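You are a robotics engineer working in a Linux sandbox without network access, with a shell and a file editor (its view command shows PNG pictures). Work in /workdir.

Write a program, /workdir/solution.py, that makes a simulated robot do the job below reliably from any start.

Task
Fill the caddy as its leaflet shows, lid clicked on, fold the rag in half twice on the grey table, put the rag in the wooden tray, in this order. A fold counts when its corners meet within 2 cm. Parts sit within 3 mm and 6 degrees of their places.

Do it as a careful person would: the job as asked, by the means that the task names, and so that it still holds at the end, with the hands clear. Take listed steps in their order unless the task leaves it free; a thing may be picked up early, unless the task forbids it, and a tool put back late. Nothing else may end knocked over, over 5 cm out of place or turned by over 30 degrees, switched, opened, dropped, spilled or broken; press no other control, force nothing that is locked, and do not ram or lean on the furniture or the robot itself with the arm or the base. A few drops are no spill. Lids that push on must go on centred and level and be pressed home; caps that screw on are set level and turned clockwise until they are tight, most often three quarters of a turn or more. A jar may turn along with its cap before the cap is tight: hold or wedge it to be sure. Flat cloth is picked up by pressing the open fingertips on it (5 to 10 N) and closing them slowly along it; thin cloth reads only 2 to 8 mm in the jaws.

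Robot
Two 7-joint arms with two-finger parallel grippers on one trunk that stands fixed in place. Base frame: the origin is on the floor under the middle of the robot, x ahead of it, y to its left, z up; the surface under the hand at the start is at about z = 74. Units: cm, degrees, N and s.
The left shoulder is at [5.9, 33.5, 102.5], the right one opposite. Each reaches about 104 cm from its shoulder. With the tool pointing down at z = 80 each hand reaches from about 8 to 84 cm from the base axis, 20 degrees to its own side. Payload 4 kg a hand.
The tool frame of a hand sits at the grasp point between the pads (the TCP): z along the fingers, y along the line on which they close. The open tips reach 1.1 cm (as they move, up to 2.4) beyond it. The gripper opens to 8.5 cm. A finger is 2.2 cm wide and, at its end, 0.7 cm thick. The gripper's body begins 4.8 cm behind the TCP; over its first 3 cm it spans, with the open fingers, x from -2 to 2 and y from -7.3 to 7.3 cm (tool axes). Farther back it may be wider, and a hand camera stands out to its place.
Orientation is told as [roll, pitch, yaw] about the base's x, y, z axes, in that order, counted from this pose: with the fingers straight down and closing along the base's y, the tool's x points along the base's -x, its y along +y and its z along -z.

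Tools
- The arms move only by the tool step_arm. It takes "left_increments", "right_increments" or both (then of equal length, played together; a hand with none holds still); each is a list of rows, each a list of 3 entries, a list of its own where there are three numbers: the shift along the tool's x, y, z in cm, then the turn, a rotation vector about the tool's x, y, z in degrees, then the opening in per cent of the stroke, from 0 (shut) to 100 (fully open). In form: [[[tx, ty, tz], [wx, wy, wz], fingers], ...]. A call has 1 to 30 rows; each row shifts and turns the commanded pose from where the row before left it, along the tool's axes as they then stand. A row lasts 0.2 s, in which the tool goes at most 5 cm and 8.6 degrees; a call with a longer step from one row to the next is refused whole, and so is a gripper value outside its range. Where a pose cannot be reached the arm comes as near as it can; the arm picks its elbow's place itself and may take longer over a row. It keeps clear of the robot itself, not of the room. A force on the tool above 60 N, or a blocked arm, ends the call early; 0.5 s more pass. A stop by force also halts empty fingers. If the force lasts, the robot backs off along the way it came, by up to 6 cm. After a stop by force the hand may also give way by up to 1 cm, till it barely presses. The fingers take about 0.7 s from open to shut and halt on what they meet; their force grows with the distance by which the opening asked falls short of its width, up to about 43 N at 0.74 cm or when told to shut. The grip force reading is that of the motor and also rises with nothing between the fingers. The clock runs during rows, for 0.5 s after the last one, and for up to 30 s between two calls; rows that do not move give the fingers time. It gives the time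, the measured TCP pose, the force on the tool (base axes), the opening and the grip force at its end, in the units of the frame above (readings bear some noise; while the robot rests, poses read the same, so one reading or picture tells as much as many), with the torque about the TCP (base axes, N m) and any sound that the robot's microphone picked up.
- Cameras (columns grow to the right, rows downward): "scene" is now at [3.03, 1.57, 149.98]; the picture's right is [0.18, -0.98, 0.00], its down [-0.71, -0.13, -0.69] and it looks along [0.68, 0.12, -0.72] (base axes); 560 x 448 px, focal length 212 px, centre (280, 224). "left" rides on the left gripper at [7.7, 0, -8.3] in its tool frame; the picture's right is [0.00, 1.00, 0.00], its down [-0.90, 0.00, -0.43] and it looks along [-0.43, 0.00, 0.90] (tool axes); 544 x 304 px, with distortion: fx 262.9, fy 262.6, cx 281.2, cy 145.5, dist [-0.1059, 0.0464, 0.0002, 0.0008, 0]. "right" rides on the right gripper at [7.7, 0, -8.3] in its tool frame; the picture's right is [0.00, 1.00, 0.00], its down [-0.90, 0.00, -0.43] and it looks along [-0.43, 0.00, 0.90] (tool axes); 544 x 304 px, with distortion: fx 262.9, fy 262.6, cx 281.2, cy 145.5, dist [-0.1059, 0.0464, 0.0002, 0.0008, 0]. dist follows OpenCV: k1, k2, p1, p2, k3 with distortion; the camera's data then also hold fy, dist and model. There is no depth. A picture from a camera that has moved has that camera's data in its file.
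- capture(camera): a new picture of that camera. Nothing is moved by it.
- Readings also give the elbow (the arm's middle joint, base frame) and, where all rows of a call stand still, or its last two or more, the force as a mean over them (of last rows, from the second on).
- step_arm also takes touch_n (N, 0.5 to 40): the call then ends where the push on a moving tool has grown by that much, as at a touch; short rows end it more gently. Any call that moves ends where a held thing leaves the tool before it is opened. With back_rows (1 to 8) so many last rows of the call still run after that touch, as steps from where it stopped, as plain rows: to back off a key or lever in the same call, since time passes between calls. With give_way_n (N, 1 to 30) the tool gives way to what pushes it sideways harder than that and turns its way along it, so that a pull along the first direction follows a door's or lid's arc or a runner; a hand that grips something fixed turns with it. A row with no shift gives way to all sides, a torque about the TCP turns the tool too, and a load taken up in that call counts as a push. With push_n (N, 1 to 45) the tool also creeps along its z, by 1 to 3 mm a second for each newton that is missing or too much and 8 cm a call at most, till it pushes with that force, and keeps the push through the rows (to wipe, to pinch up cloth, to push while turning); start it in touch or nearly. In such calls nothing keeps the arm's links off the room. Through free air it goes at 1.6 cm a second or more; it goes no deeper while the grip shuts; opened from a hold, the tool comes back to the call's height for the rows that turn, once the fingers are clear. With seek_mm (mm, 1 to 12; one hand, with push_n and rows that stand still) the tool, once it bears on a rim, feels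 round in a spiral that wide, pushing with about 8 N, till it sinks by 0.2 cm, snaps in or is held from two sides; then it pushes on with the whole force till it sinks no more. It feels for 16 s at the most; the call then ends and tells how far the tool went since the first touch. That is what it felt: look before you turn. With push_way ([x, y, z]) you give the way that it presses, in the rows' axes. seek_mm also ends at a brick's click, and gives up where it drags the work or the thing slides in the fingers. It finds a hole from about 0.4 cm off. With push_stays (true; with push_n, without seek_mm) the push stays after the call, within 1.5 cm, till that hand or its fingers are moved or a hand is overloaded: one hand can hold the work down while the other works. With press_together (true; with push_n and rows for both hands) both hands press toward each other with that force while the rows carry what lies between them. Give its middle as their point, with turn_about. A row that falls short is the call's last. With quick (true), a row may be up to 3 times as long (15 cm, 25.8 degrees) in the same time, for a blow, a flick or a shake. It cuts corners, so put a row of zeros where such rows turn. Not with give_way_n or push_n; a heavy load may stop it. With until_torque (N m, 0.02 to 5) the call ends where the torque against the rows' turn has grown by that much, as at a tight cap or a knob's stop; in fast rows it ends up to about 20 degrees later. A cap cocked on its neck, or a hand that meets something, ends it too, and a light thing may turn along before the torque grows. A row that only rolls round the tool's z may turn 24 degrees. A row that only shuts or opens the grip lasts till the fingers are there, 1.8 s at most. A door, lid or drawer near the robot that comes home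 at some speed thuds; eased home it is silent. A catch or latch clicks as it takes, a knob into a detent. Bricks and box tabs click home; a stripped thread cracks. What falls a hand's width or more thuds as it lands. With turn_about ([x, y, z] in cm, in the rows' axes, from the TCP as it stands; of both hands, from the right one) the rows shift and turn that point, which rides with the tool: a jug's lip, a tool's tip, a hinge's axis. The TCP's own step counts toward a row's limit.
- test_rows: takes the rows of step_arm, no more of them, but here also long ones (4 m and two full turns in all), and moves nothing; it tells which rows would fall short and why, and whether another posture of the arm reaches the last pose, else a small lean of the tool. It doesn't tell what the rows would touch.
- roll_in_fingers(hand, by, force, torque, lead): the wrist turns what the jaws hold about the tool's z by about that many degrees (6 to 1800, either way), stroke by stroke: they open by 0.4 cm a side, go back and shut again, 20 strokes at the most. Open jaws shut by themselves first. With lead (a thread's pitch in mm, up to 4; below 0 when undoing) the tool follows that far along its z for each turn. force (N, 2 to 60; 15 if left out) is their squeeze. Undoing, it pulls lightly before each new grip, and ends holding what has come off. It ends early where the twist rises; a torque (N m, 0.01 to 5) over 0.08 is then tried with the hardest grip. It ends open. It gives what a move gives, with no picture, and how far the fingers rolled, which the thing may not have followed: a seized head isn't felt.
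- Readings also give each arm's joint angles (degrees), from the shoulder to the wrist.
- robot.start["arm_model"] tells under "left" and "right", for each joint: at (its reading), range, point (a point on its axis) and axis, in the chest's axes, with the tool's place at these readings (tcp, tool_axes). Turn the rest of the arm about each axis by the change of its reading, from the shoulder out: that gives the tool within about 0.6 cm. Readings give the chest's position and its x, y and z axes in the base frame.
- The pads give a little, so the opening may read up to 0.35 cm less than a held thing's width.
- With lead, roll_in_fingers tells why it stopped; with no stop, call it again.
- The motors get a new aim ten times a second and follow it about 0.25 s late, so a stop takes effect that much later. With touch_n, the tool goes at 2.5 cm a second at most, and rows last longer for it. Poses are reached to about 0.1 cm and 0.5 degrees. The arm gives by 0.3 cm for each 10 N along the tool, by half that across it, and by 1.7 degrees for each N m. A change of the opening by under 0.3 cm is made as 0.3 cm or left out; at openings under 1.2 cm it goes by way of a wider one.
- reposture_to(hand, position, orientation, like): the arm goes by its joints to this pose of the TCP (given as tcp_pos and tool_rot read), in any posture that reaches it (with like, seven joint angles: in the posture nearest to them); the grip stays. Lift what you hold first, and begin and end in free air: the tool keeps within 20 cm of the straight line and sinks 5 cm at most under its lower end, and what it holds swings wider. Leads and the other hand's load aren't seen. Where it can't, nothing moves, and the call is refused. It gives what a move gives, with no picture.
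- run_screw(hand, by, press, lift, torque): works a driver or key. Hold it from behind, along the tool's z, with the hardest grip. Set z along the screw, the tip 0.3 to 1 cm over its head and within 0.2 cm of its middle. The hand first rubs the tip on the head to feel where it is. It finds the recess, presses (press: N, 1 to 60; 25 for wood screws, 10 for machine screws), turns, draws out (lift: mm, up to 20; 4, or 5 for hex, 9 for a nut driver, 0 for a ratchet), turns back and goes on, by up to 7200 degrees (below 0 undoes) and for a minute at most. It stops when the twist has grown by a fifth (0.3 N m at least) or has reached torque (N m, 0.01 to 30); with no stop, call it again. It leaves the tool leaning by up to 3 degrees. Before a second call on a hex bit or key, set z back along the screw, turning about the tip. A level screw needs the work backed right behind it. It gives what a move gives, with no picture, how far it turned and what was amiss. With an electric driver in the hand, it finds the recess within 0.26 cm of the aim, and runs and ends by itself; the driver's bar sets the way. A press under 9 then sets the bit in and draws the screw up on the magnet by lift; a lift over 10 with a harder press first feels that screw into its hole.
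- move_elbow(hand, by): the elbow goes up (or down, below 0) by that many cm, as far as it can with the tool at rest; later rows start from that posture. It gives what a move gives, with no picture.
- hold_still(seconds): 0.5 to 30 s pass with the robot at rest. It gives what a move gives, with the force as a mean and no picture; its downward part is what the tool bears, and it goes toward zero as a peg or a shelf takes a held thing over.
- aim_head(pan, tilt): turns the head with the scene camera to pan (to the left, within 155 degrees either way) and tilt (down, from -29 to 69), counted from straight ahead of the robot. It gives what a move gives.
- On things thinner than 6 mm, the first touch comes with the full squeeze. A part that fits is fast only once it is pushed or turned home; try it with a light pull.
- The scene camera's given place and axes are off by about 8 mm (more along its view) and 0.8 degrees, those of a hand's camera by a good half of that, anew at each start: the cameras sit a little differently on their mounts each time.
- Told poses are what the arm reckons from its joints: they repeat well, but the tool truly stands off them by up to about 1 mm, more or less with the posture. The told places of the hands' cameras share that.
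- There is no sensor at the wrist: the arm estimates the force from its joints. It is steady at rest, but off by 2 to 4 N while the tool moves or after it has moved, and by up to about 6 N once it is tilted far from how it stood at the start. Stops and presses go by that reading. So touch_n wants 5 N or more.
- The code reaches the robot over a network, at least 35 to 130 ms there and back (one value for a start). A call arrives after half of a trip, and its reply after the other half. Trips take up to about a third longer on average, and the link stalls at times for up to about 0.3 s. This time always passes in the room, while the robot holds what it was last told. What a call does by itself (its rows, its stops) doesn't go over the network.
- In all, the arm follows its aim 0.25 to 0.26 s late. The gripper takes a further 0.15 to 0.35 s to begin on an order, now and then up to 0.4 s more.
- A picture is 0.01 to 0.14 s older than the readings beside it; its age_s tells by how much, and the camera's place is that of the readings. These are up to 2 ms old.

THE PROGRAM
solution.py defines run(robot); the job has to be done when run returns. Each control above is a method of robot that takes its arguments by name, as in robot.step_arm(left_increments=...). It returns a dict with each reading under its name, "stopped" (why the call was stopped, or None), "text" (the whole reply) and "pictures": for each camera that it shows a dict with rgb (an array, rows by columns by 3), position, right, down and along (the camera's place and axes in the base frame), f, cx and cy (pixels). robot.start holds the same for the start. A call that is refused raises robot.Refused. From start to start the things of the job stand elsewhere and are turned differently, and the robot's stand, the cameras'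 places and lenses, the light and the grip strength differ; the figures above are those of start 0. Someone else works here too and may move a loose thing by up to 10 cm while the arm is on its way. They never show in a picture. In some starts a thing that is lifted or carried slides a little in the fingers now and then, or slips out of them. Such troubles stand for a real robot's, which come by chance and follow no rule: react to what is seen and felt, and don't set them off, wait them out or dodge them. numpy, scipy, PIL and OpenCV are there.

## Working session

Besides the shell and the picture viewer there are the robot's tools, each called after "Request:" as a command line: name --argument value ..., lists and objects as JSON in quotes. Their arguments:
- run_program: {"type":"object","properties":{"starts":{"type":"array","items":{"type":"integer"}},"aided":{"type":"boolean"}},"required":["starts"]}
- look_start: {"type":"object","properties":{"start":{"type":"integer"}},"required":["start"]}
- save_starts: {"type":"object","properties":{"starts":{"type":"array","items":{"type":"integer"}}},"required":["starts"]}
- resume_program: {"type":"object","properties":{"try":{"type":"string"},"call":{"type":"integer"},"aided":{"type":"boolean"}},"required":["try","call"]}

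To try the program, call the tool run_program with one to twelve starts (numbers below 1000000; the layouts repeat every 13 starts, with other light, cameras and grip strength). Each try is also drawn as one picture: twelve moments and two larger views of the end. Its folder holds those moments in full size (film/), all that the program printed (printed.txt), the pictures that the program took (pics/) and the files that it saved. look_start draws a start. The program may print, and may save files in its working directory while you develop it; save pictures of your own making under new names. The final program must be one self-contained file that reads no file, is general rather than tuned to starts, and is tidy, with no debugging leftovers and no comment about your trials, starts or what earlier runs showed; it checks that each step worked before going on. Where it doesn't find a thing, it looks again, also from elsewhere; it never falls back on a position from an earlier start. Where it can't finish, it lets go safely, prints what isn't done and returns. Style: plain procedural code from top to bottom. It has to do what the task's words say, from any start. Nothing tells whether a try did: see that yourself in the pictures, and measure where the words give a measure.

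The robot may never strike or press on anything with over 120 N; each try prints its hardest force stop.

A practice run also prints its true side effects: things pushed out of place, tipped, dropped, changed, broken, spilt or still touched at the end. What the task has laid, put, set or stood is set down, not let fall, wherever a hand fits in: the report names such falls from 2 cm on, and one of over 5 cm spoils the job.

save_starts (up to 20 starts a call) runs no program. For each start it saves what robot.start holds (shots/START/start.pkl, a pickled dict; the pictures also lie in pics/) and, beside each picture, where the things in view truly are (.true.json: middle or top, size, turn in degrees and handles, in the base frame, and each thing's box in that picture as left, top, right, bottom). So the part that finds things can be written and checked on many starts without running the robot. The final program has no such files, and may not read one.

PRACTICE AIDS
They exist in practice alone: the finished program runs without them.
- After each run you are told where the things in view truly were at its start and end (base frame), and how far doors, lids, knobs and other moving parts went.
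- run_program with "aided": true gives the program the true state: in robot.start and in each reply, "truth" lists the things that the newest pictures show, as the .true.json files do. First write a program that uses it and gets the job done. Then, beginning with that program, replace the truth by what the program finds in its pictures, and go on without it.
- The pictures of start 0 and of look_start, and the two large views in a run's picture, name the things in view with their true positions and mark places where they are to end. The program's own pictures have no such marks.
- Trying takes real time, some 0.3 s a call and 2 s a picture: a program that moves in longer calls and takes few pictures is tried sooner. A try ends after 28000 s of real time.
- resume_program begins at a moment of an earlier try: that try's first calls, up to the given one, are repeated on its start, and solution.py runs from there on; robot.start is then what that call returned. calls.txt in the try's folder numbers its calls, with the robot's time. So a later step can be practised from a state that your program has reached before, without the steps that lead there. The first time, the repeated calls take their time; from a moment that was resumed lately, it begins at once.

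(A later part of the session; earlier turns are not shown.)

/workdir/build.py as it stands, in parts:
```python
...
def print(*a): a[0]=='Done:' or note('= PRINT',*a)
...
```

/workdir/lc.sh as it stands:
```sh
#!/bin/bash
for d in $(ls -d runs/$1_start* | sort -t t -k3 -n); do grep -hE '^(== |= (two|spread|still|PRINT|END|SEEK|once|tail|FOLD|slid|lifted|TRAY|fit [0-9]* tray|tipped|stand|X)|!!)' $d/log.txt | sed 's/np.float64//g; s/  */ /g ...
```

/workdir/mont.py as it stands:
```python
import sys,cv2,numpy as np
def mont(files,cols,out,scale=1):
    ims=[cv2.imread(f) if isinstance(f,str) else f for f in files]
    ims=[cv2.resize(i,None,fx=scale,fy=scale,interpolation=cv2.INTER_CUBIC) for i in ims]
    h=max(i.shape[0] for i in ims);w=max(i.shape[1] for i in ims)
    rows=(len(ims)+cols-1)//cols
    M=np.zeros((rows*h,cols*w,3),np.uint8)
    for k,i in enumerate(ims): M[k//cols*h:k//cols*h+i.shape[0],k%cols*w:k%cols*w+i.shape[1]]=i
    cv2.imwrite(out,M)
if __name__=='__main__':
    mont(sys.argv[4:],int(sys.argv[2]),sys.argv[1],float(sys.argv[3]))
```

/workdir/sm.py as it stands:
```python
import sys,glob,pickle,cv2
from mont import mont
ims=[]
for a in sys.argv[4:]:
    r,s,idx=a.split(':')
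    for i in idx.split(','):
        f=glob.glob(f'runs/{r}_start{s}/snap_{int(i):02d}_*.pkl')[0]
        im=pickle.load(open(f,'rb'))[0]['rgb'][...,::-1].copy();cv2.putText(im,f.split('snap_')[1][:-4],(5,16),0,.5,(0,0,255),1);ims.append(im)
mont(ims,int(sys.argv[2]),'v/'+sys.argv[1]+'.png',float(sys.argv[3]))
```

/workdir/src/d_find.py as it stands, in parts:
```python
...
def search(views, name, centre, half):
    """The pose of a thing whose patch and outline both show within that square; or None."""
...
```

Request:
run_program --starts '[58,63,71,72,73,74]' --aided true

```text
start 58: the program ran to its end; ended at 375 s after 201 calls; force stops 0; side effects: none; picture: runs/038_start58/film.png
truly, at the start (base frame, cm): paste caddy middle [34.9, -36.4, 75.4], turned -76.0 degrees; paste jar middle [56.5, -43.9, 77.0], turned 159.0 degrees; sponge damper middle [48.9, -49.3, 75.7], turned 84.0 degrees; round brush middle [51.8, -30.7, 75.9], turned -109.0 degrees; jar lid middle [70.3, -31.9, 74.7], turned -17.0 degrees; rag middle [46.5, -6.0, 74.1], its own corners [[30.4, 12.3, 74.1], [31.6, -23.9, 74.1], [61.6, -23.8, 74.1], [60.4, 12.5, 74.3]], 100% lying open; grey table top [55.3, -4.0, 74.0], turned -90.0 degrees; wooden tray top [44.3, 31.5, 74.5], turned -90.0 degrees; brush rest middle [52.1, -29.2, 74.9], turned -109.0 degrees; leaflet middle [72.6, 1.4, 87.3], turned -87.0 degrees; wooden tray middle [44.3, 31.5, 75.5], turned -90.0 degrees
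truly, at the end (base frame, cm): paste caddy middle [34.9, -36.3, 75.4], turned -76.0 degrees; paste jar middle [35.6, -31.0, 78.0], turned -78.0 degrees; sponge damper middle [38.2, -40.7, 76.7], turned 101.0 degrees; round brush middle [31.7, -37.1, 76.6], turned -76.0 degrees; jar lid middle [35.6, -31.0, 80.8], turned 83.0 degrees; rag middle [44.0, 31.1, 75.0], its own corners [[34.9, 23.8, 74.7], [36.2, 24.2, 74.6], [35.3, 24.7, 74.7], [35.4, 24.5, 74.7]], 26% lying open; grey table top [55.3, -4.0, 74.0], turned -90.0 degrees; wooden tray top [44.3, 31.5, 74.5], turned -90.0 degrees; wooden tray middle [44.3, 31.5, 75.5], turned -90.0 degrees; brush rest middle [52.2, -29.2, 74.9], turned -109.0 degrees
truly, parts that move: light switch rocker turns from -7 (shut) to 7 (open) degrees: 7 at the start, 7 to 7 on the way, 7 at the end

start 63: the program ran to its end; ended at 443 s after 240 calls; force stops 0; side effects: none; picture: runs/038_start63/film.png
truly, at the start (base frame, cm): paste caddy middle [36.8, -35.0, 75.4], turned 83.0 degrees; paste jar middle [55.7, -26.0, 77.0], turned 168.0 degrees; sponge damper middle [61.2, -40.3, 75.7], turned -16.0 degrees; round brush middle [51.5, -38.7, 75.9], turned -89.0 degrees; jar lid middle [64.6, -29.1, 74.7], turned -86.0 degrees; rag middle [45.3, -2.2, 74.1], its own corners [[29.1, 16.0, 74.1], [30.6, -20.2, 74.1], [60.6, -19.8, 74.1], [59.1, 16.3, 74.3]], 100% lying open; grey table top [55.3, -4.0, 74.0], turned -90.0 degrees; wooden tray top [44.3, 31.5, 74.5], turned -90.0 degrees; brush rest middle [51.3, -37.2, 74.9], turned -89.0 degrees; leaflet middle [72.6, 8.0, 87.3], turned -89.0 degrees; wooden tray middle [44.3, 31.5, 75.5], turned -90.0 degrees
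truly, at the end (base frame, cm): paste caddy middle [36.8, -35.0, 75.4], turned 83.0 degrees; paste jar middle [34.3, -39.8, 78.0], turned 85.0 degrees; sponge damper middle [35.5, -29.8, 76.7], turned 34.0 degrees; round brush middle [40.2, -35.5, 76.6], turned 83.0 degrees; jar lid middle [34.3, -39.8, 80.8], turned 1.0 degrees; rag middle [31.6, 9.2, 74.5], its own corners [[22.2, 2.9, 73.2], [22.9, 3.0, 73.2], [22.3, 3.4, 73.1], [22.9, 3.0, 73.6]], 26% lying open; grey table top [55.3, -4.0, 74.0], turned -90.0 degrees; wooden tray top [44.3, 31.5, 74.5], turned -90.0 degrees; wooden tray middle [44.3, 31.5, 75.5], turned -90.0 degrees; brush rest middle [51.2, -37.2, 74.9], turned -89.0 degrees
truly, parts that move: light switch rocker turns from -7 (shut) to 7 (open) degrees: 7 at the start, 7 to 7 on the way, 7 at the end

start 71: the program ran to its end; ended at 298 s after 163 calls; force stops 0; side effects: none; picture: runs/038_start71/film.png
truly, at the start (base frame, cm): paste caddy middle [34.9, -36.4, 75.4], turned -76.0 degrees; paste jar middle [56.5, -43.9, 77.0], turned 159.0 degrees; sponge damper middle [48.9, -49.3, 75.7], turned 84.0 degrees; round brush middle [51.8, -30.7, 75.9], turned -109.0 degrees; jar lid middle [70.3, -31.9, 74.7], turned -17.0 degrees; rag middle [46.5, -6.0, 74.1], its own corners [[30.4, 12.3, 74.1], [31.6, -23.9, 74.1], [61.6, -23.8, 74.1], [60.4, 12.5, 74.3]], 100% lying open; grey table top [55.3, -4.0, 74.0], turned -90.0 degrees; wooden tray top [44.3, 31.5, 74.5], turned -90.0 degrees; leaflet middle [72.6, 1.4, 87.3], turned -87.0 degrees; brush rest middle [52.1, -29.2, 74.9], turned -109.0 degrees; wooden tray middle [44.3, 31.5, 75.5], turned -90.0 degrees
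truly, at the end (base frame, cm): paste caddy middle [34.9, -36.3, 75.4], turned -76.0 degrees; paste jar middle [35.6, -30.9, 78.0], turned -76.0 degrees; sponge damper middle [38.2, -40.7, 76.7], turned 74.0 degrees; round brush middle [31.8, -37.3, 76.6], turned -76.0 degrees; jar lid middle [35.6, -30.9, 80.8], turned 79.0 degrees; rag middle [38.4, 6.7, 74.5], its own corners [[29.1, -0.2, 74.5], [29.3, 0.5, 74.1], [28.6, 1.1, 74.2], [29.9, 0.3, 74.4]], 27% lying open; grey table top [55.3, -4.0, 74.0], turned -90.0 degrees; wooden tray top [44.3, 31.5, 74.5], turned -90.0 degrees; wooden tray middle [44.3, 31.5, 75.5], turned -90.0 degrees; brush rest middle [52.2, -29.2, 74.9], turned -109.0 degrees

start 72: the program ran to its end; ended at 410 s after 219 calls; force stops 0; side effects: none; picture: runs/038_start72/film.png
truly, at the start (base frame, cm): paste caddy middle [42.2, -37.1, 75.4], turned -98.0 degrees; paste jar middle [69.2, -37.2, 77.0], turned -102.0 degrees; sponge damper middle [78.5, -35.5, 75.7], turned 82.0 degrees; round brush middle [60.6, -34.1, 75.9], turned -71.0 degrees; jar lid middle [68.1, -47.2, 74.7], turned -97.0 degrees; rag middle [50.2, -5.3, 74.1], its own corners [[36.8, 15.0, 74.1], [33.0, -21.0, 74.1], [62.8, -24.9, 74.1], [66.5, 11.0, 74.3]], 100% lying open; grey table top [60.3, -4.0, 74.0], turned -90.0 degrees; wooden tray top [49.3, 31.5, 74.5], turned -90.0 degrees; brush rest middle [59.9, -32.8, 74.9], turned -71.0 degrees; wooden tray middle [49.3, 31.5, 75.5], turned -90.0 degrees
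truly, at the end (base frame, cm): paste caddy middle [42.3, -37.1, 75.4], turned -98.0 degrees; paste jar middle [45.0, -32.5, 78.0], turned -99.0 degrees; sponge damper middle [43.5, -42.3, 76.7], turned 148.0 degrees; round brush middle [39.0, -36.6, 76.6], turned -98.0 degrees; jar lid middle [45.0, -32.5, 80.8], turned -87.0 degrees; rag middle [48.7, 31.8, 75.0], its own corners [[40.0, 24.0, 74.9], [40.7, 24.7, 74.6], [39.5, 25.7, 74.8], [41.0, 24.5, 74.9]], 26% lying open; grey table top [60.3, -4.0, 74.0], turned -90.0 degrees; wooden tray top [49.3, 31.5, 74.5], turned -90.0 degrees; wooden tray middle [49.3, 31.5, 75.5], turned -90.0 degrees; brush rest middle [59.9, -32.8, 74.9], turned -71.0 degrees
truly, parts that move: light switch rocker turns from -7 (shut) to 7 (open) degrees: 7 at the start, 7 to 7 on the way, 7 at the end

start 73: the program ran to its end; ended at 397 s after 204 calls; force stops 0; side effects: none; picture: runs/038_start73/film.png
truly, at the start (base frame, cm): paste caddy middle [46.1, -33.7, 75.4], turned 92.0 degrees; paste jar middle [72.5, -24.0, 77.0], turned 106.0 degrees; sponge damper middle [58.5, -22.7, 75.7], turned -50.0 degrees; round brush middle [64.3, -35.4, 75.9], turned -94.0 degrees; jar lid middle [85.3, -22.6, 74.7], turned 16.0 degrees; rag middle [56.3, 2.5, 74.1], its own corners [[40.9, 21.4, 74.1], [40.8, -14.8, 74.1], [70.8, -15.8, 74.1], [70.9, 20.4, 74.3]], 100% lying open; grey table top [65.3, 1.0, 74.0], turned -90.0 degrees; wooden tray top [54.3, 36.5, 74.5], turned -90.0 degrees; wooden tray middle [54.3, 36.5, 75.5], turned -90.0 degrees; leaflet middle [83.0, 8.5, 87.3], turned -92.0 degrees; brush rest middle [64.3, -33.9, 74.9], turned -94.0 degrees
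truly, at the end (base frame, cm): paste caddy middle [46.0, -33.7, 75.4], turned 91.0 degrees; paste jar middle [44.1, -38.8, 78.0], turned 93.0 degrees; sponge damper middle [44.0, -28.7, 76.7], turned -10.0 degrees; round brush middle [49.4, -33.6, 76.6], turned 91.0 degrees; jar lid middle [44.1, -38.8, 80.8], turned -5.0 degrees; rag middle [54.2, 36.5, 75.0], its own corners [[45.1, 29.5, 74.9], [45.6, 29.7, 74.6], [45.0, 30.0, 74.6], [45.5, 30.6, 74.9]], 25% lying open; grey table top [65.3, 1.0, 74.0], turned -90.0 degrees; wooden tray top [54.3, 36.5, 74.5], turned -90.0 degrees; brush rest middle [64.3, -33.9, 74.9], turned -94.0 degrees; wooden tray middle [54.3, 36.5, 75.5], turned -90.0 degrees
truly, parts that move: light switch rocker turns from -7 (shut) to 7 (open) degrees: 7 at the start, 7 to 7 on the way, 7 at the end

start 74: the program ran to its end; ended at 361 s after 184 calls; force stops 0; side effects: none; picture: runs/038_start74/film.png
truly, at the start (base frame, cm): paste caddy middle [47.0, -28.0, 75.4], turned -72.0 degrees; paste jar middle [75.1, -22.7, 77.0], turned -108.0 degrees; sponge damper middle [66.7, -17.1, 75.7], turned -170.0 degrees; round brush middle [63.6, -31.2, 75.9], turned -125.0 degrees; jar lid middle [80.5, -33.9, 74.7], turned -42.0 degrees; rag middle [55.8, 8.2, 74.1], its own corners [[39.7, 26.5, 74.1], [40.9, -9.7, 74.1], [71.0, -9.5, 74.1], [69.8, 26.6, 74.3]], 100% lying open; grey table top [65.3, 6.0, 74.0], turned -90.0 degrees; wooden tray top [54.3, 41.5, 74.5], turned -90.0 degrees; leaflet middle [84.2, 18.6, 87.3], turned -87.0 degrees; wooden tray middle [54.3, 41.5, 75.5], turned -90.0 degrees; brush rest middle [64.3, -29.9, 74.9], turned -125.0 degrees
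truly, at the end (base frame, cm): paste caddy middle [47.1, -28.0, 75.4], turned -72.0 degrees; paste jar middle [47.5, -22.6, 78.0], turned -70.0 degrees; sponge damper middle [50.5, -32.2, 76.7], turned -80.0 degrees; round brush middle [43.8, -29.0, 76.6], turned -72.0 degrees; jar lid middle [47.5, -22.6, 80.8], turned -33.0 degrees; rag middle [54.0, 41.7, 75.0], its own corners [[45.2, 34.1, 74.9], [45.6, 35.2, 74.6], [45.0, 35.4, 74.6], [45.7, 34.8, 74.7]], 26% lying open; grey table top [65.3, 6.0, 74.0], turned -90.0 degrees; wooden tray top [54.3, 41.5, 74.5], turned -90.0 degrees; brush rest middle [64.4, -30.0, 74.9], turned -125.0 degrees; wooden tray middle [54.3, 41.5, 75.5], turned -90.0 degrees
```

```bash
cd /workdir; ./lc.sh 038 260 | grep -vE '^= (two|still|lifted)'
```

```text
== start 58
= PRINT Trying again: the jaws missed the damper
= END jar [0.03 -0.04 -0. ] -2.0 lid [-4.97 1.96 1. ] damper [0.07 0.14 -0. ] brush [0. 0.1 -0. ] 0.0
= spread 1.0 err [0.3 -0.4 0.3 0.2 -0.1 0.3 -0.1 -0.2] edge 0.02
= fit 30 tray search 0.73 err [0.1 0.05 0. ] -180.0
= once w 0.28 2.37 seen [-0.3 0.6] true [0. 0.7] 03 [-0.5 -0.3] 12 [-1. -0.4]
= X low [-3.6 -1.4 -8.4] [-4.5 -0.4 -9.5]
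= tail w 0.28 0.39 seen [3.6 0.8] true [3.6 0.3] 03 [-1. -0.] 12 [1. -0.8]
= FOLD w 2.37 2.44 seen [-0.5 -0.3] true [-0.2 -0.4] 03 [-0.9 -0.3] 12 [1. -0.8] top [-0.6 0. ] MAX 1.5 h 76.7 [-6.24 18.55 14.95 0.93]
= slid w 7.75 2.44 seen [0.1 -0.1] true [0.5 -0.1] 03 [-0.9 -0.2] 12 [1. -0.9] top [-0.6 0. ] MAX 1.6 h 76.8
= fit 37 tray 0.97 err [0.09 0.17 0. ] -180.0
= fit 38 tray 0.74 err [-0.52 1.14 0. ] 179.8
= TRAY w 8.51 2.44 true [-8.1 -6.3] 03 [-0.5 -0.7] 12 [0.9 -0.5] top [-0.6 -0.3] MAX 1.4 h 77.0 [-0.75 16.74 14.73 0.94] [-8.21 -7.01] [8.58 7.78]
== start 63
!! t=78.7 | r [37.87 -43.83 83.64] [0.2 0.1 -47.5] F[0.3 2.0 0.5] w3.52 J[-42 27 -31 123 23 35 128] stopped in row 5 (right hand): the held thing left the tool; the commanded pose is now the measured one ['stopped in row 5 (right hand): the held thing left the
= PRINT Trying again: stopped in row 5 (right hand): the held thing left the tool; the commanded pose is now the measured one
= tipped 13 jar 1.33 err [-0.16 -0.03 -0.02] tilt 90 at -55 true 90 -145.0 [73.0, 80.0]
= stand jar [0.63 125.02 -24. 248.5 56. ]
!! t=215.5 | r [63.85 -29.54 85.17] [-0.2 -7.7 81.8] F[0.2 1.4 0.1] w3.71 J[-4 46 -5 75 -5 58 -96] stopped in row 4 (right hand): the held thing left the tool; the commanded pose is now the measured one ['stopped in row 4 (right hand): the held thing left the 
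= PRINT Trying again: stopped in row 4 (right hand): the held thing left the tool; the commanded pose is now the measured one
= END jar [-0.07 -0.1 -0. ] 2.0 lid [-5.07 1.9 1. ] damper [0. -0.08 -0. ] brush [-0.08 -0.04 -0. ] 0.0
= spread 1.0 err [0.1 -0. 0. 0.3 -0.3 0.3 -0.2 -0. ] edge -0.13
= fit 40 tray search 0.73 err [0.05 -0.87 0. ] 179.8
= once w 0.24 2.43 seen [-0.2 0.4] true [0.3 0.5] 03 [-0.4 -0.3] 12 [-0.8 -0.4]
= X low [-2.5 1.8 -9.1] [-4.9 2.3 -9.6]
= tail w 0.24 0.35 seen [3.6 1.4] true [3.5 1. ] 03 [-0.5 -0.2] 12 [0.6 -0.3]
= FOLD w 2.37 2.37 seen [5.5 12. ] true [-0. -0.5] 03 [-0.8 -0.1] 12 [0.6 -0.4] top [0. -0.2] MAX 0.8 h 76.7 [-5.19 13. 6.03 0.64]
= FOLD w 8.51 2.37 seen [-0.3 -0.3] true [-0. -0.5] 03 [-0.8 -0.1] 12 [0.6 -0.4] top [0. -0.2] MAX 0.8 h 76.7 [-5.79 17.97 15.6 0.92]
!! GAVE UP the rag cannot be seen
= PRINT Stopped: the rag cannot be seen. Not done: putting the rag in the tray
== start 71
= END jar [-0.07 -0.01 -0. ] 0.0 lid [-5.07 1.99 1. ] damper [0.07 0.14 -0. ] brush [0.22 0.15 -0. ] 0.0
= spread 1.0 err [0.3 -0.2 0.3 0.2 -0.2 0.2 -0. -0.2] edge 0.04
= fit 26 tray search 0.73 err [0.18 -0.41 0. ] 179.9
= once w 0.23 2.44 seen [0. 0.2] true [0.2 0.3] 03 [-0.6 -0.5] 12 [-0.9 -0.4]
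= X low [-2.8 2. -9. ] [-4.5 2.7 -9.8]
= tail w 0.23 0.33 seen [3.8 1.3] true [3.6 1.1] 03 [-0.7 -0.3] 12 [0.7 -0.6]
!! GAVE UP the rag cannot be seen
= PRINT Stopped: the rag cannot be seen. Not done: the second fold, putting the rag in the tray
== start 72
= PRINT Trying again: the jaws missed the damper
= END jar [0.07 0.03 -0. ] -1.0 lid [-4.93 2.03 1. ] damper [-0.02 -0.09 -0. ] brush [-0.04 0.06 -0. ] 0.0
= spread 1.0 err [0.3 -0.2 0.2 0.2 -0.2 0.1 0. -0.2] edge 0.02
= fit 33 tray search 0.73 err [0.17 -0.31 0. ] 179.9
= once w 0.29 2.41 seen [-0.3 -0.1] true [0.2 0.2] 03 [-0.7 -0.3] 12 [-1. -0.9]
= X low [-5.4 0.7 -8.5] [-6.4 1.8 -9.5]
= tail w 0.29 0.23 seen [5. 0.4] true [4.6 0.4] 03 [-0.9 -0.1] 12 [1. -1.]
= FOLD w 2.37 2.41 seen [0. -0.5] true [-0.1 -0.4] 03 [-1. -0.1] 12 [1. -1.1] top [0.5 -0.6] MAX 1.9 h 76.7 [-5.06 18.76 15.1 0.94]
= slid w 7.68 2.41 seen [-0.7 0.4] true [0.3 0.1] 03 [-0.9 -0.2] 12 [1. -1.1] top [0.5 -0.6] MAX 1.9 h 76.7
= fit 40 tray 0.91 err [0.34 0.02 0. ] 179.8
= fit 41 tray 0.52 err [0.11 -0.21 0. ] 179.9
= TRAY w 8.48 2.41 true [-8.9 -7.3] 03 [-1. -0.5] 12 [1.2 -1. ] top [0.4 -0.9] MAX 1.9 h 77.0 [0.88 17.56 15.45 0.93] [-7.61 -7.81] [9.81 7.81]
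== start 73
= PRINT Trying again: the jar is not where it was seen
= END jar [-0.07 -0.01 -0. ] 2.0 lid [-5.07 1.99 1. ] damper [0.03 -0.09 -0. ] brush [0.04 -0. -0. ] 0.0
= spread 1.0 err [0.2 -0.3 0.1 0.2 -0.2 0.2 -0. -0.3] edge -0.07
= fit 32 tray search 0.74 err [0.05 -0.49 0. ] 179.9
= once w 0.2 2.42 seen [0.3 0.1] true [0.4 0.4] 03 [-0.6 -0.6] 12 [-0.8 -0.4]
= X low [-4.4 3. -9. ] [-6.2 3.5 -9.6]
= tail w 0.2 0.31 seen [4. 1.8] true [4.1 1.4] 03 [-0.6 -0.3] 12 [0.8 -0.4]
= FOLD w 2.42 2.38 seen [-0.1 -0.4] true [0.1 -0.5] 03 [-0.7 -0.7] 12 [0.8 -0.4] top [-0.3 0.5] MAX 1.2 h 76.9 [-3.37 18.38 15.35 0.94]
= slid w 7.6 2.38 seen [-0.2 0.1] true [0.5 0.1] 03 [-0.7 -0.7] 12 [0.8 -0.4] top [-0.4 0.5] MAX 1.2 h 76.9
= fit 39 tray 0.97 err [0.02 0.24 0. ] -180.0
= fit 40 tray 0.51 err [0.33 0.03 0. ] -179.8
= TRAY w 8.5 2.42 true [-9.1 -6.8] 03 [-0.4 -1.1] 12 [0.6 -0.3] top [-0. 0.2] MAX 1.2 h 77.0 [-3.5 17.67 15.19 0.91] [-8.62 -7.63] [9.22 8.02]
== start 74
= END jar [-0.01 0.05 -0. ] 2.0 lid [-5.01 2.05 1. ] damper [0.05 -0.06 -0. ] brush [-0.07 -0.05 -0. ] 0.0
= spread 1.0 err [0.3 -0.2 0.3 0.1 -0.2 0. 0. -0.3] edge 0.05
= fit 25 tray search 0.73 err [0.13 -0.28 0. ] 179.9
= once w 0.2 2.39 seen [-0.1 -0.2] true [0.1 0.2] 03 [-0.5 -0.5] 12 [-0.6 -0.5]
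= X low [-4.7 1.5 -8.9] [-7.3 1.3 -9.2]
= tail w 0.2 0.23 seen [4.8 1. ] true [4.5 1. ] 03 [-0.4 -0.3] 12 [0.7 -0.5]
= FOLD w 2.39 2.36 seen [-0.1 -0.4] true [-0.1 -0.4] 03 [-0.6 -0.6] 12 [0.7 -0.4] top [0.4 -0.7] MAX 1.5 h 76.7 [-6.34 18.46 15.39 0.93]
= slid w 7.69 2.36 seen [-0.4 -0.5] true [0.2 0. ] 03 [-0.6 -0.6] 12 [0.7 -0.5] top [0.1 -0.6] MAX 1.3 h 76.7
= fit 32 tray 0.94 err [0.26 0.08 0. ] -179.9
= fit 33 tray 0.99 err [0.27 0.22 0. ] -179.7
= TRAY w 8.51 2.39 true [-9. -6.7] 03 [-0.5 -0.7] 12 [0.6 -0.2] top [0.2 -0.8] MAX 1.3 h 77.0 [-1.78 16.89 15.07 0.94] [-8.22 -7.84] [8.63 7.43]
```

```bash
cd /workdir && ls runs/038_start63 runs/038_start71 runs/038_start58 | grep -E 'snap_(3[4-9]|4[2-9]|2[7-9]|3[0-2])|:' | tr '\n' ' '; rm -f v/a.png; python3 sm.py a 3 1.1 038:63:44,45,46,47 038:71:30,31; grep -B6 'GAVE' runs/038_start71/log.txt | cut -c1-260; grep -B12 'GAVE' runs/038_start63/log.txt | cut -c1-260
```

```text
runs/038_start58: snap_27_is_in_place.pkl snap_28_find_spread_rag.pkl snap_29_find_spread_rag.pkl snap_30_find_spread_rag.pkl snap_31_pinch_sides.pkl snap_32_pinch_sides.pkl snap_34_find_corner.pkl snap_35_check_folded.pkl snap_36_find_corner.pkl snap_37_put_in_tray.pkl snap_38_look_with_left.pkl runs/038_start63: snap_27_recover.pkl snap_28_recover.pkl snap_29_hover_over.pkl snap_30_line_up.pkl snap_31_is_in_place.pkl snap_32_hover_over.pkl snap_34_is_in_place.pkl snap_35_hover_over.pkl snap_36_line_up.pkl snap_37_is_in_place.pkl snap_38_find_spread_rag.pkl snap_39_find_spread_rag.pkl snap_42_pinch_sides.pkl snap_43_find_corner.pkl snap_44_find_corner.pkl snap_45_check_folded.pkl snap_46_look_with_left.pkl snap_47_find_corner.pkl snap_48_run.pkl runs/038_start71: snap_27_pinch_sides.pkl snap_28_pinch_sides.pkl snap_29_find_corner.pkl snap_30_find_corner.pkl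 snap_31_check_folded.pkl snap_32_run.pkl   t=277.4  | l [34.53 13.16 80.7] [12.0 4.7 178.1] F[-0.2 -4.2 -0.3] w0.23 J[17 27 -12 133 -17 12 -9] | r [32.36 1.41 79.45] [-38.2 -0.4 -179.9] F[2.0 -0.2 0.4] w0.36 J[-118 -50 -129 132 -101 71 65]  
  t=279.7  | l [32.07 13.17 78.4] [12.1 5.3 178.2] F[-1.0 -3.7 1.3] w0.23 J[18 30 -15 139 -18 2 -10] | r [30.0 1.52 77.12] [-37.7 0.0 179.7] F[0.9 1.6 1.2] w0.36 J[-117 -54 -131 136 -108 72 70]  
  t=281.9  | r [30.03 2.39 77.86] [-37.7 0.5 179.6] F[-0.2 -2.4 1.3] w2.41 J[-114 -52 -131 136 -108 70 68] | l [32.06 13.3 78.4] [12.1 4.8 178.2] F[0.7 -0.4 1.0] w2.44 J[17 30 -15 138 -18 2 -9]  
  t=284.4  | r [30.04 -1.98 80.84] [-37.7 0.0 179.6] F[1.0 -0.4 -1.0] w2.41 J[-120 -47 -126 139 -98 72 70] | l [32.06 13.04 83.35] [12.2 5.4 178.2] F[-0.3 -0.2 -0.5] w2.44 J[20 20 -11 136 -17 14 -12]  
  t=286.4  | r [38.19 -8.45 95.38] [-0.1 -0.4 -179.8] F[-1.1 -1.0 -0.8] w2.41 J[-96 -43 -96 100 -44 79 10] | l [40.03 12.99 97.46] [-0.3 0.2 177.8] F[-1.5 1.4 -2.1] w2.44 J[32 16 2 102 0 62 -28]  
  picture 31 check_folded
!! GAVE UP the rag cannot be seen
  t=416.2  | r [29.46 -1.81 80.74] [-45.0 0.3 179.7] F[0.2 2.3 -0.4] w2.37 J[-127 -52 -129 143 -102 82 82] | l [31.7 13.89 83.31] [11.9 4.8 178.0] F[-3.1 2.7 -0.4] w2.37 J[17 20 -13 136 -15 15 -13]  
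  t=418.4  | r [37.52 -8.08 95.41] [0.0 -0.1 179.9] F[-1.5 1.3 -2.2] w2.37 J[-94 -45 -92 101 -46 81 10] | l [39.73 13.89 97.42] [-0.1 0.1 177.9] F[-1.4 2.0 -0.7] w2.37 J[27 15 -3 103 1 62 -28]  
  picture 45 check_folded
= FOLD w 2.37 2.37 seen [ 5.5 12. ] true [-0.  -0.5] 03 [-0.8 -0.1] 12 [ 0.6 -0.4] top [ 0.  -0.2] MAX 0.8 h 76.7 [-5.19 13.    6.03  0.64]
  t=420.9  | l [36.1 9.03 112.27] [0.4 10.3 -179.6] F[-4.5 1.5 -1.4] w8.51 J[37 4 -7 89 8 79 -46]  
  picture 46 look_with_left
= FOLD w 8.51 2.37 seen [-0.3 -0.3] true [-0.  -0.5] 03 [-0.8 -0.1] 12 [ 0.6 -0.4] top [ 0.  -0.2] MAX 0.8 h 76.7 [-5.79 17.97 15.6   0.92]
  t=424.3  | l [33.39 7.82 76.8] [-0.2 -0.3 178.0] F[-1.3 0.2 -1.5] w7.71 J[39 36 -4 120 6 24 -46]  
  t=426.5 {'push_n': 5} | l [33.46 7.79 75.69] [0.0 -0.2 177.9] F[-3.5 -0.9 4.5] w7.81 J[39 38 -4 120 6 22 -46]  
  t=430.3 {'push_n': 5} | l [27.19 9.87 75.71] [0.0 -0.1 177.8] F[-1.5 2.3 3.8] w7.76 J[45 35 -2 132 5 14 -50]  
  t=431.7  | l [27.02 9.94 89.43] [0.0 -0.1 177.8] F[-1.2 3.7 -0.8] w7.68 J[42 14 -6 123 2 43 -47]  
  picture 47 find_corner
!! GAVE UP the rag cannot be seen
```

View /workdir/v/a.png

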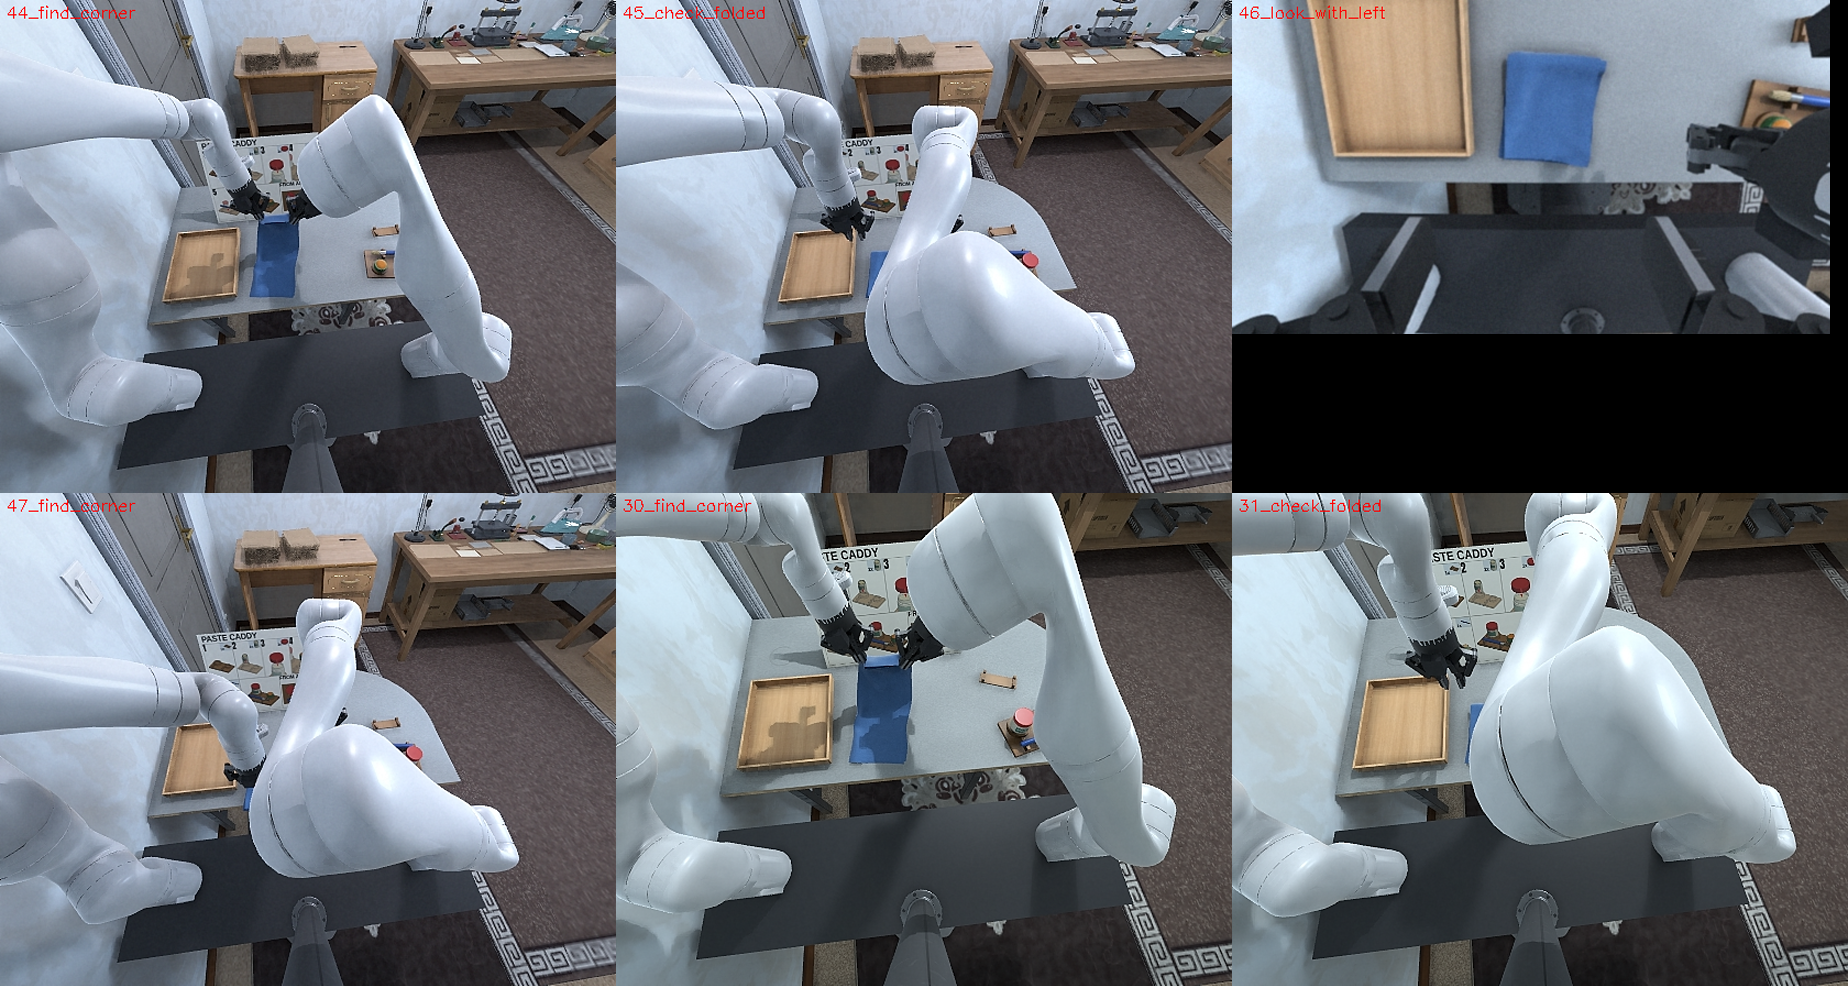

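```bash
cd /workdir && for s in 58 71 72 74; do echo == $s; sed -n '/= once/,$p' runs/038_start$s/log.txt | python3 -c "
import sys,re
for l in sys.stdin:
    m=re.search(r'\| r (\[.*?\]) (\[.*?\]) F(\[.*?\]) w(\S+) J(\[.*?\])',l)
    if m: print(m[1],m[2],m[5])
    elif 'picture' in l: print(l.strip())
"; done | head -130
```

```text
== 58
[23.02 3.16 82.06] [-27.7 0.2 179.9] [22 35 -41 136 -38 -9 -14]
[23.15 3.65 74.0] [-29.2 -0.4 -179.7] [21 55 -42 138 -25 -28 -17]
[23.52 7.21 77.46] [-37.9 0.5 180.0] [16 57 -49 138 -19 -33 -19]
[23.55 3.34 75.98] [-38.6 -0.2 -179.8] [10 62 -48 143 -13 -38 -18]
[18.59 -1.26 113.07] [-29.5 -0.1 179.5] [-76 18 -142 110 -1 58 -65]
[18.53 -1.51 98.19] [-29.8 0.1 -179.8] [-61 10 -118 133 -17 28 -42]
[48.8 -2.64 91.0] [-30.5 0.0 179.9] [-8 38 -42 99 -5 37 -21]
picture 34 find_corner
[32.03 0.51 79.47] [-37.9 -0.3 -179.9] [-5 52 -49 134 -10 -12 -14]
[29.72 0.68 77.09] [-37.9 0.2 -179.9] [-2 57 -47 137 -9 -21 -14]
[29.73 1.56 77.89] [-37.9 0.2 -179.9] [0 55 -48 136 -11 -20 -15]
[29.7 -2.87 80.8] [-37.9 0.2 -179.9] [-11 50 -51 140 -8 -14 -14]
[37.71 -9.28 95.28] [-0.2 0.0 179.7] [22 19 -19 103 7 59 -44]
picture 35 check_folded
picture 36 find_corner
[23.01 2.71 82.01] [-28.0 0.0 180.0] [26 33 -34 137 -4 -8 -47]
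[23.29 3.22 73.94] [-27.7 0.0 -179.8] [32 48 -27 138 -2 -24 -44]
[23.54 6.73 77.49] [-37.0 0.1 180.0] [26 48 -33 138 4 -29 -47]
[23.49 2.82 75.99] [-37.7 0.0 179.9] [21 53 -31 144 9 -37 -44]
[29.6 11.89 94.74] [-39.6 0.0 179.9] [6 30 -56 118 6 11 -56]
picture 37 put_in_tray
[36.8 26.27 77.64] [-35.0 -0.1 -179.9] [36 57 -30 91 11 9 -58]
[36.8 27.26 78.3] [-35.0 -0.1 -179.9] [37 57 -30 89 11 11 -58]
[36.81 24.05 83.23] [-35.0 -0.1 -179.9] [32 50 -33 94 9 13 -57]
[36.79 7.61 96.58] [-20.1 -0.1 179.8] [18 27 -38 97 5 45 -54]
picture 38 look_with_left
== 71
[23.05 3.01 82.12] [-27.8 -0.3 179.8] [21 35 -41 136 -38 -9 -14]
[23.34 3.56 74.01] [-29.1 0.0 179.9] [20 56 -43 138 -27 -30 -15]
[23.5 6.97 77.52] [-37.8 0.1 -179.9] [15 57 -50 138 -21 -33 -18]
[23.58 3.32 76.06] [-38.8 0.5 -179.6] [10 62 -49 144 -14 -39 -16]
[18.62 -0.89 112.82] [-29.5 -0.2 179.4] [-26 -26 -45 109 -47 82 -15]
[18.49 -1.07 98.14] [-30.0 -0.2 -179.5] [-34 -18 -67 132 -56 52 2]
[48.64 -2.16 91.09] [-30.0 0.1 179.9] [-126 -44 -119 99 -72 77 31]
picture 30 find_corner
[32.36 1.41 79.45] [-38.2 -0.4 -179.9] [-118 -50 -129 132 -101 71 65]
[30.0 1.52 77.12] [-37.7 0.0 179.7] [-117 -54 -131 136 -108 72 70]
[30.03 2.39 77.86] [-37.7 0.5 179.6] [-114 -52 -131 136 -108 70 68]
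[30.04 -1.98 80.84] [-37.7 0.0 179.6] [-120 -47 -126 139 -98 72 70]
[38.19 -8.45 95.38] [-0.1 -0.4 -179.8] [-96 -43 -96 100 -44 79 10]
picture 31 check_folded
picture 32 run
[38.17 -8.46 95.35] [-0.1 -0.4 -179.8] [-96 -43 -96 100 -44 79 10]
== 72
[28.01 3.64 81.98] [-27.9 0.4 179.9] [18 36 -37 130 -50 -2 5]
[28.36 3.77 74.41] [-36.0 -0.3 179.9] [3 65 -53 135 -30 -29 4]
[28.51 7.19 77.72] [-45.1 0.2 180.0] [-1 70 -59 135 -22 -32 2]
[28.42 3.73 75.97] [-45.8 0.2 -179.6] [-7 74 -57 138 -16 -34 5]
[21.57 -0.71 112.97] [-29.2 -0.4 179.6] [-8 -15 -40 107 -36 71 -25]
[21.27 -1.02 98.08] [-30.1 0.1 -179.7] [-4 -2 -48 130 -41 36 -14]
[53.81 -2.25 91.03] [-29.9 -0.2 -179.8] [1 40 -28 89 -15 44 -11]
picture 37 find_corner
[38.57 0.37 79.27] [-45.0 0.4 179.7] [-17 62 -54 125 -22 -6 10]
[36.02 0.41 76.9] [-45.1 -0.1 180.0] [-16 68 -54 129 -19 -13 11]
[36.12 1.11 77.68] [-45.1 -0.1 180.0] [-15 66 -55 128 -20 -12 10]
[36.0 -3.18 80.74] [-45.1 0.0 179.9] [-23 60 -56 132 -20 -5 10]
[44.13 -9.44 95.41] [0.2 -0.1 179.9] [23 25 -12 93 6 63 -37]
picture 38 check_folded
picture 39 find_corner
[27.92 3.17 82.07] [-27.9 0.0 -179.7] [18 35 -36 131 -13 -1 -32]
[28.32 3.19 74.39] [-36.0 -0.1 179.9] [10 57 -39 136 -2 -25 -26]
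[28.56 6.67 77.71] [-44.8 0.1 179.9] [6 60 -46 136 2 -29 -27]
[28.39 3.05 75.67] [-45.3 -0.2 -179.9] [0 65 -44 139 8 -32 -24]
[34.43 12.23 94.72] [-40.0 0.2 179.7] [6 33 -51 112 -8 15 -39]
picture 40 put_in_tray
[42.19 26.58 77.9] [-35.2 -0.1 180.0] [33 59 -29 83 -2 16 -42]
[42.1 27.47 78.26] [-34.7 -0.2 179.9] [35 59 -27 81 -2 17 -43]
[42.15 24.35 83.58] [-35.2 -0.2 179.9] [31 52 -30 86 -3 20 -42]
[42.27 7.83 96.79] [-20.6 0.2 -179.8] [22 30 -26 90 -3 49 -42]
picture 41 look_with_left
== 74
[33.03 5.48 82.02] [-27.6 0.2 -179.9] [24 36 -24 121 -46 9 3]
[33.32 5.62 74.5] [-36.1 -0.5 -180.0] [2 63 -50 125 -35 -17 11]
[33.54 9.01 77.66] [-45.1 0.3 179.7] [-2 69 -59 126 -30 -22 11]
[33.42 5.64 75.9] [-45.6 0.1 -179.7] [-8 73 -58 129 -25 -23 13]
[26.53 3.39 112.98] [-29.6 0.0 179.8] [14 -2 -30 100 -24 62 -37]
[26.34 3.19 98.21] [-29.8 0.1 179.9] [16 8 -32 121 -29 33 -25]
[58.68 2.09 90.91] [-30.0 -0.4 -179.8] [10 45 -20 75 -18 51 -12]
picture 29 find_corner
[43.34 5.2 79.24] [-45.2 0.0 179.8] [-9 62 -50 114 -29 2 13]
[40.9 5.14 76.91] [-44.9 0.1 -179.9] [-9 66 -52 117 -27 -5 14]
[40.96 5.92 77.66] [-44.9 0.1 -180.0] [-8 65 -52 117 -28 -4 14]
[40.87 1.53 80.75] [-44.9 0.1 180.0] [-15 59 -52 120 -27 1 14]
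[48.92 -4.65 95.39] [0.4 0.2 -179.9] [33 32 -1 80 1 68 -34]
picture 30 check_folded
picture 31 find_corner
[33.07 4.99 82.21] [-28.3 -0.2 179.9] [18 37 -31 122 -25 7 -16]
[33.36 5.15 74.31] [-35.8 -0.2 -179.7] [6 59 -43 126 -16 -15 -10]
[33.54 8.46 77.76] [-44.9 0.0 -180.0] [0 64 -52 126 -11 -18 -10]
[33.16 4.95 75.84] [-45.3 0.0 -179.8] [-5 68 -51 130 -6 -21 -8]
[39.43 14.02 94.63] [-40.1 0.2 179.8] [12 35 -40 104 -20 21 -25]
picture 32 put_in_tray
[47.17 38.8 79.56] [-41.5 -0.1 179.9] [43 69 -21 53 -17 29 -33]
[47.08 36.49 77.99] [-35.4 0.3 180.0] [46 68 -16 53 -15 33 -37]
[47.05 37.31 78.3] [-34.8 -0.1 -179.9] [47 69 -15 50 -15 36 -39]
[47.08 34.32 83.66] [-35.4 0.4 179.9] [44 61 -16 58 -15 35 -38]
[47.09 17.94 97.03] [-20.2 -0.1 179.7] [40 41 -9 65 -9 60 -42]
picture 33 look_with_left
```

```bash
cd /workdir && for d in $(ls -d runs/03[0-8]_start*); do s=${d##*start}; echo "$((s%13)) ${d#runs/} $(grep -hE '^= (once)' $d/log.txt | sed 's/.*true/true/' | tr -s ' ') | $(grep -hE '^= (FOLD)' $d/log.txt | tail -1| sed 's/.* 03 /03 /; s/ h .*//' | tr -s ' ')"; done | grep 03\ | sort -n -s -k1,1; for r in 031 032 034 036 037 038; do grep -hE "askew|0\.27|NEARER =" $(ls -d runs/${r}_start* | head -1)/solution.py | grep -v Trouble | head -4| cut -c1-130; echo; done
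```

```text
0 036_start52 true [0.4 0.2] 03 [-0.9 -0.1] 12 [-0.9 -0.5] | 03 [-1.1 -0. ] 12 [2.9 0.2] top [-0.5 -0.2] MAX 2.9
0 037_start52 true [0.1 0.8] 03 [-0.5 -0.7] 12 [-0.8 -0.3] | 03 [-0.7 -0.8] 12 [ 0.7 -0.5] top [-0.3 0. ] MAX 1.1
1 037_start53 true [0.4 0.4] 03 [-0.5 -0.8] 12 [-0.7 -0.3] | 03 [-0.5 -0.9] 12 [ 0.9 -0.3] top [-0.2 -0.2] MAX 1.1
3 036_start55 true [0.4 0.3] 03 [-0.6 -0.4] 12 [-0.8 -0.4] | 03 [-0.7 -0.3] 12 [2.7 2.3] top [-0.3 -1.6] MAX 3.6
3 037_start55 true [ 0.5 -0.1] 03 [-0.8 -0.2] 12 [-0.8 -0.3] | 03 [-1.2 0.1] 12 [ 0.9 -0.7] top [ 0.1 -0.2] MAX 1.3
4 037_start56 true [0.1 0.7] 03 [-0.5 -0.6] 12 [-0.9 -0.4] | 03 [-0.8 -0.7] 12 [ 0.8 -0.5] top [-0.4 -0.1] MAX 1.3
6 036_start58 true [0. 0.7] 03 [-0.5 -0.3] 12 [-0.8 -0.3] | 03 [-0.7 -0.3] 12 [ 0.7 -0.3] top [ 0. -0.4] MAX 1.4
6 038_start58 true [0. 0.7] 03 [-0.5 -0.3] 12 [-1. -0.4] | 03 [-0.9 -0.3] 12 [ 1. -0.8] top [-0.6 0. ] MAX 1.5
6 038_start71 true [0.2 0.3] 03 [-0.6 -0.5] 12 [-0.9 -0.4] | 
7 038_start72 true [0.2 0.2] 03 [-0.7 -0.3] 12 [-1. -0.9] | 03 [-1. -0.1] 12 [ 1. -1.1] top [ 0.5 -0.6] MAX 1.9
8 038_start73 true [0.4 0.4] 03 [-0.6 -0.6] 12 [-0.8 -0.4] | 03 [-0.7 -0.7] 12 [ 0.8 -0.4] top [-0.3 0.5] MAX 1.2
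9 036_start61 true [0.2 0.1] 03 [-0.6 -0.6] 12 [-0.7 -0.5] | 03 [-0.8 -0.5] 12 [ 0.8 -0.3] top [ 0.7 -0.8] MAX 1.7
9 038_start74 true [0.1 0.2] 03 [-0.5 -0.5] 12 [-0.6 -0.5] | 03 [-0.6 -0.6] 12 [ 0.7 -0.4] top [ 0.4 -0.7] MAX 1.5
10 037_start62 true [-0.3 0.9] 03 [-0.5 -0.5] 12 [-0.7 -0.4] | 03 [-0.7 -0.5] 12 [ 0.8 -0.5] top [-0.2 -0.3] MAX 1.3
11 038_start63 true [0.3 0.5] 03 [-0.4 -0.3] 12 [-0.8 -0.4] | 03 [-0.8 -0.1] 12 [ 0.6 -0.4] top [ 0. -0.2] MAX 0.8



            options += [(rate_grasp(name, point, yaw + askew, pitch, posts) - min(still_tilted, 30) / 20 - abs(askew) / 20,
                         yaw + askew, pitch, last_pitch) for askew in (0, -12, 12, -25, 25)]

            options += [(rate_grasp(name, point, yaw + askew, pitch, posts) - min(still_tilted, 30) / 20 - abs(askew) / 20,
                         yaw + askew, pitch, last_pitch) for askew in (0, -12, 12, -25, 25)]
        askew = 0.18 * (left - right) @ ahead
        points = {'left': left - 2.3 * np.cross(Z, ahead) - (0.27 + askew) * ahead,

            options += [(rate_grasp(name, point, yaw + askew, pitch, posts) - min(still_tilted, 30) / 20 - abs(askew) / 20,
                         yaw + askew, pitch, last_pitch) for askew in (0, -12, 12, -25, 25)]
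NEARER = 0.42                       # how much nearer than its middle the rag is pinched, for its halves to hang even
        askew = 0.18 * (left - right) @ ahead
```

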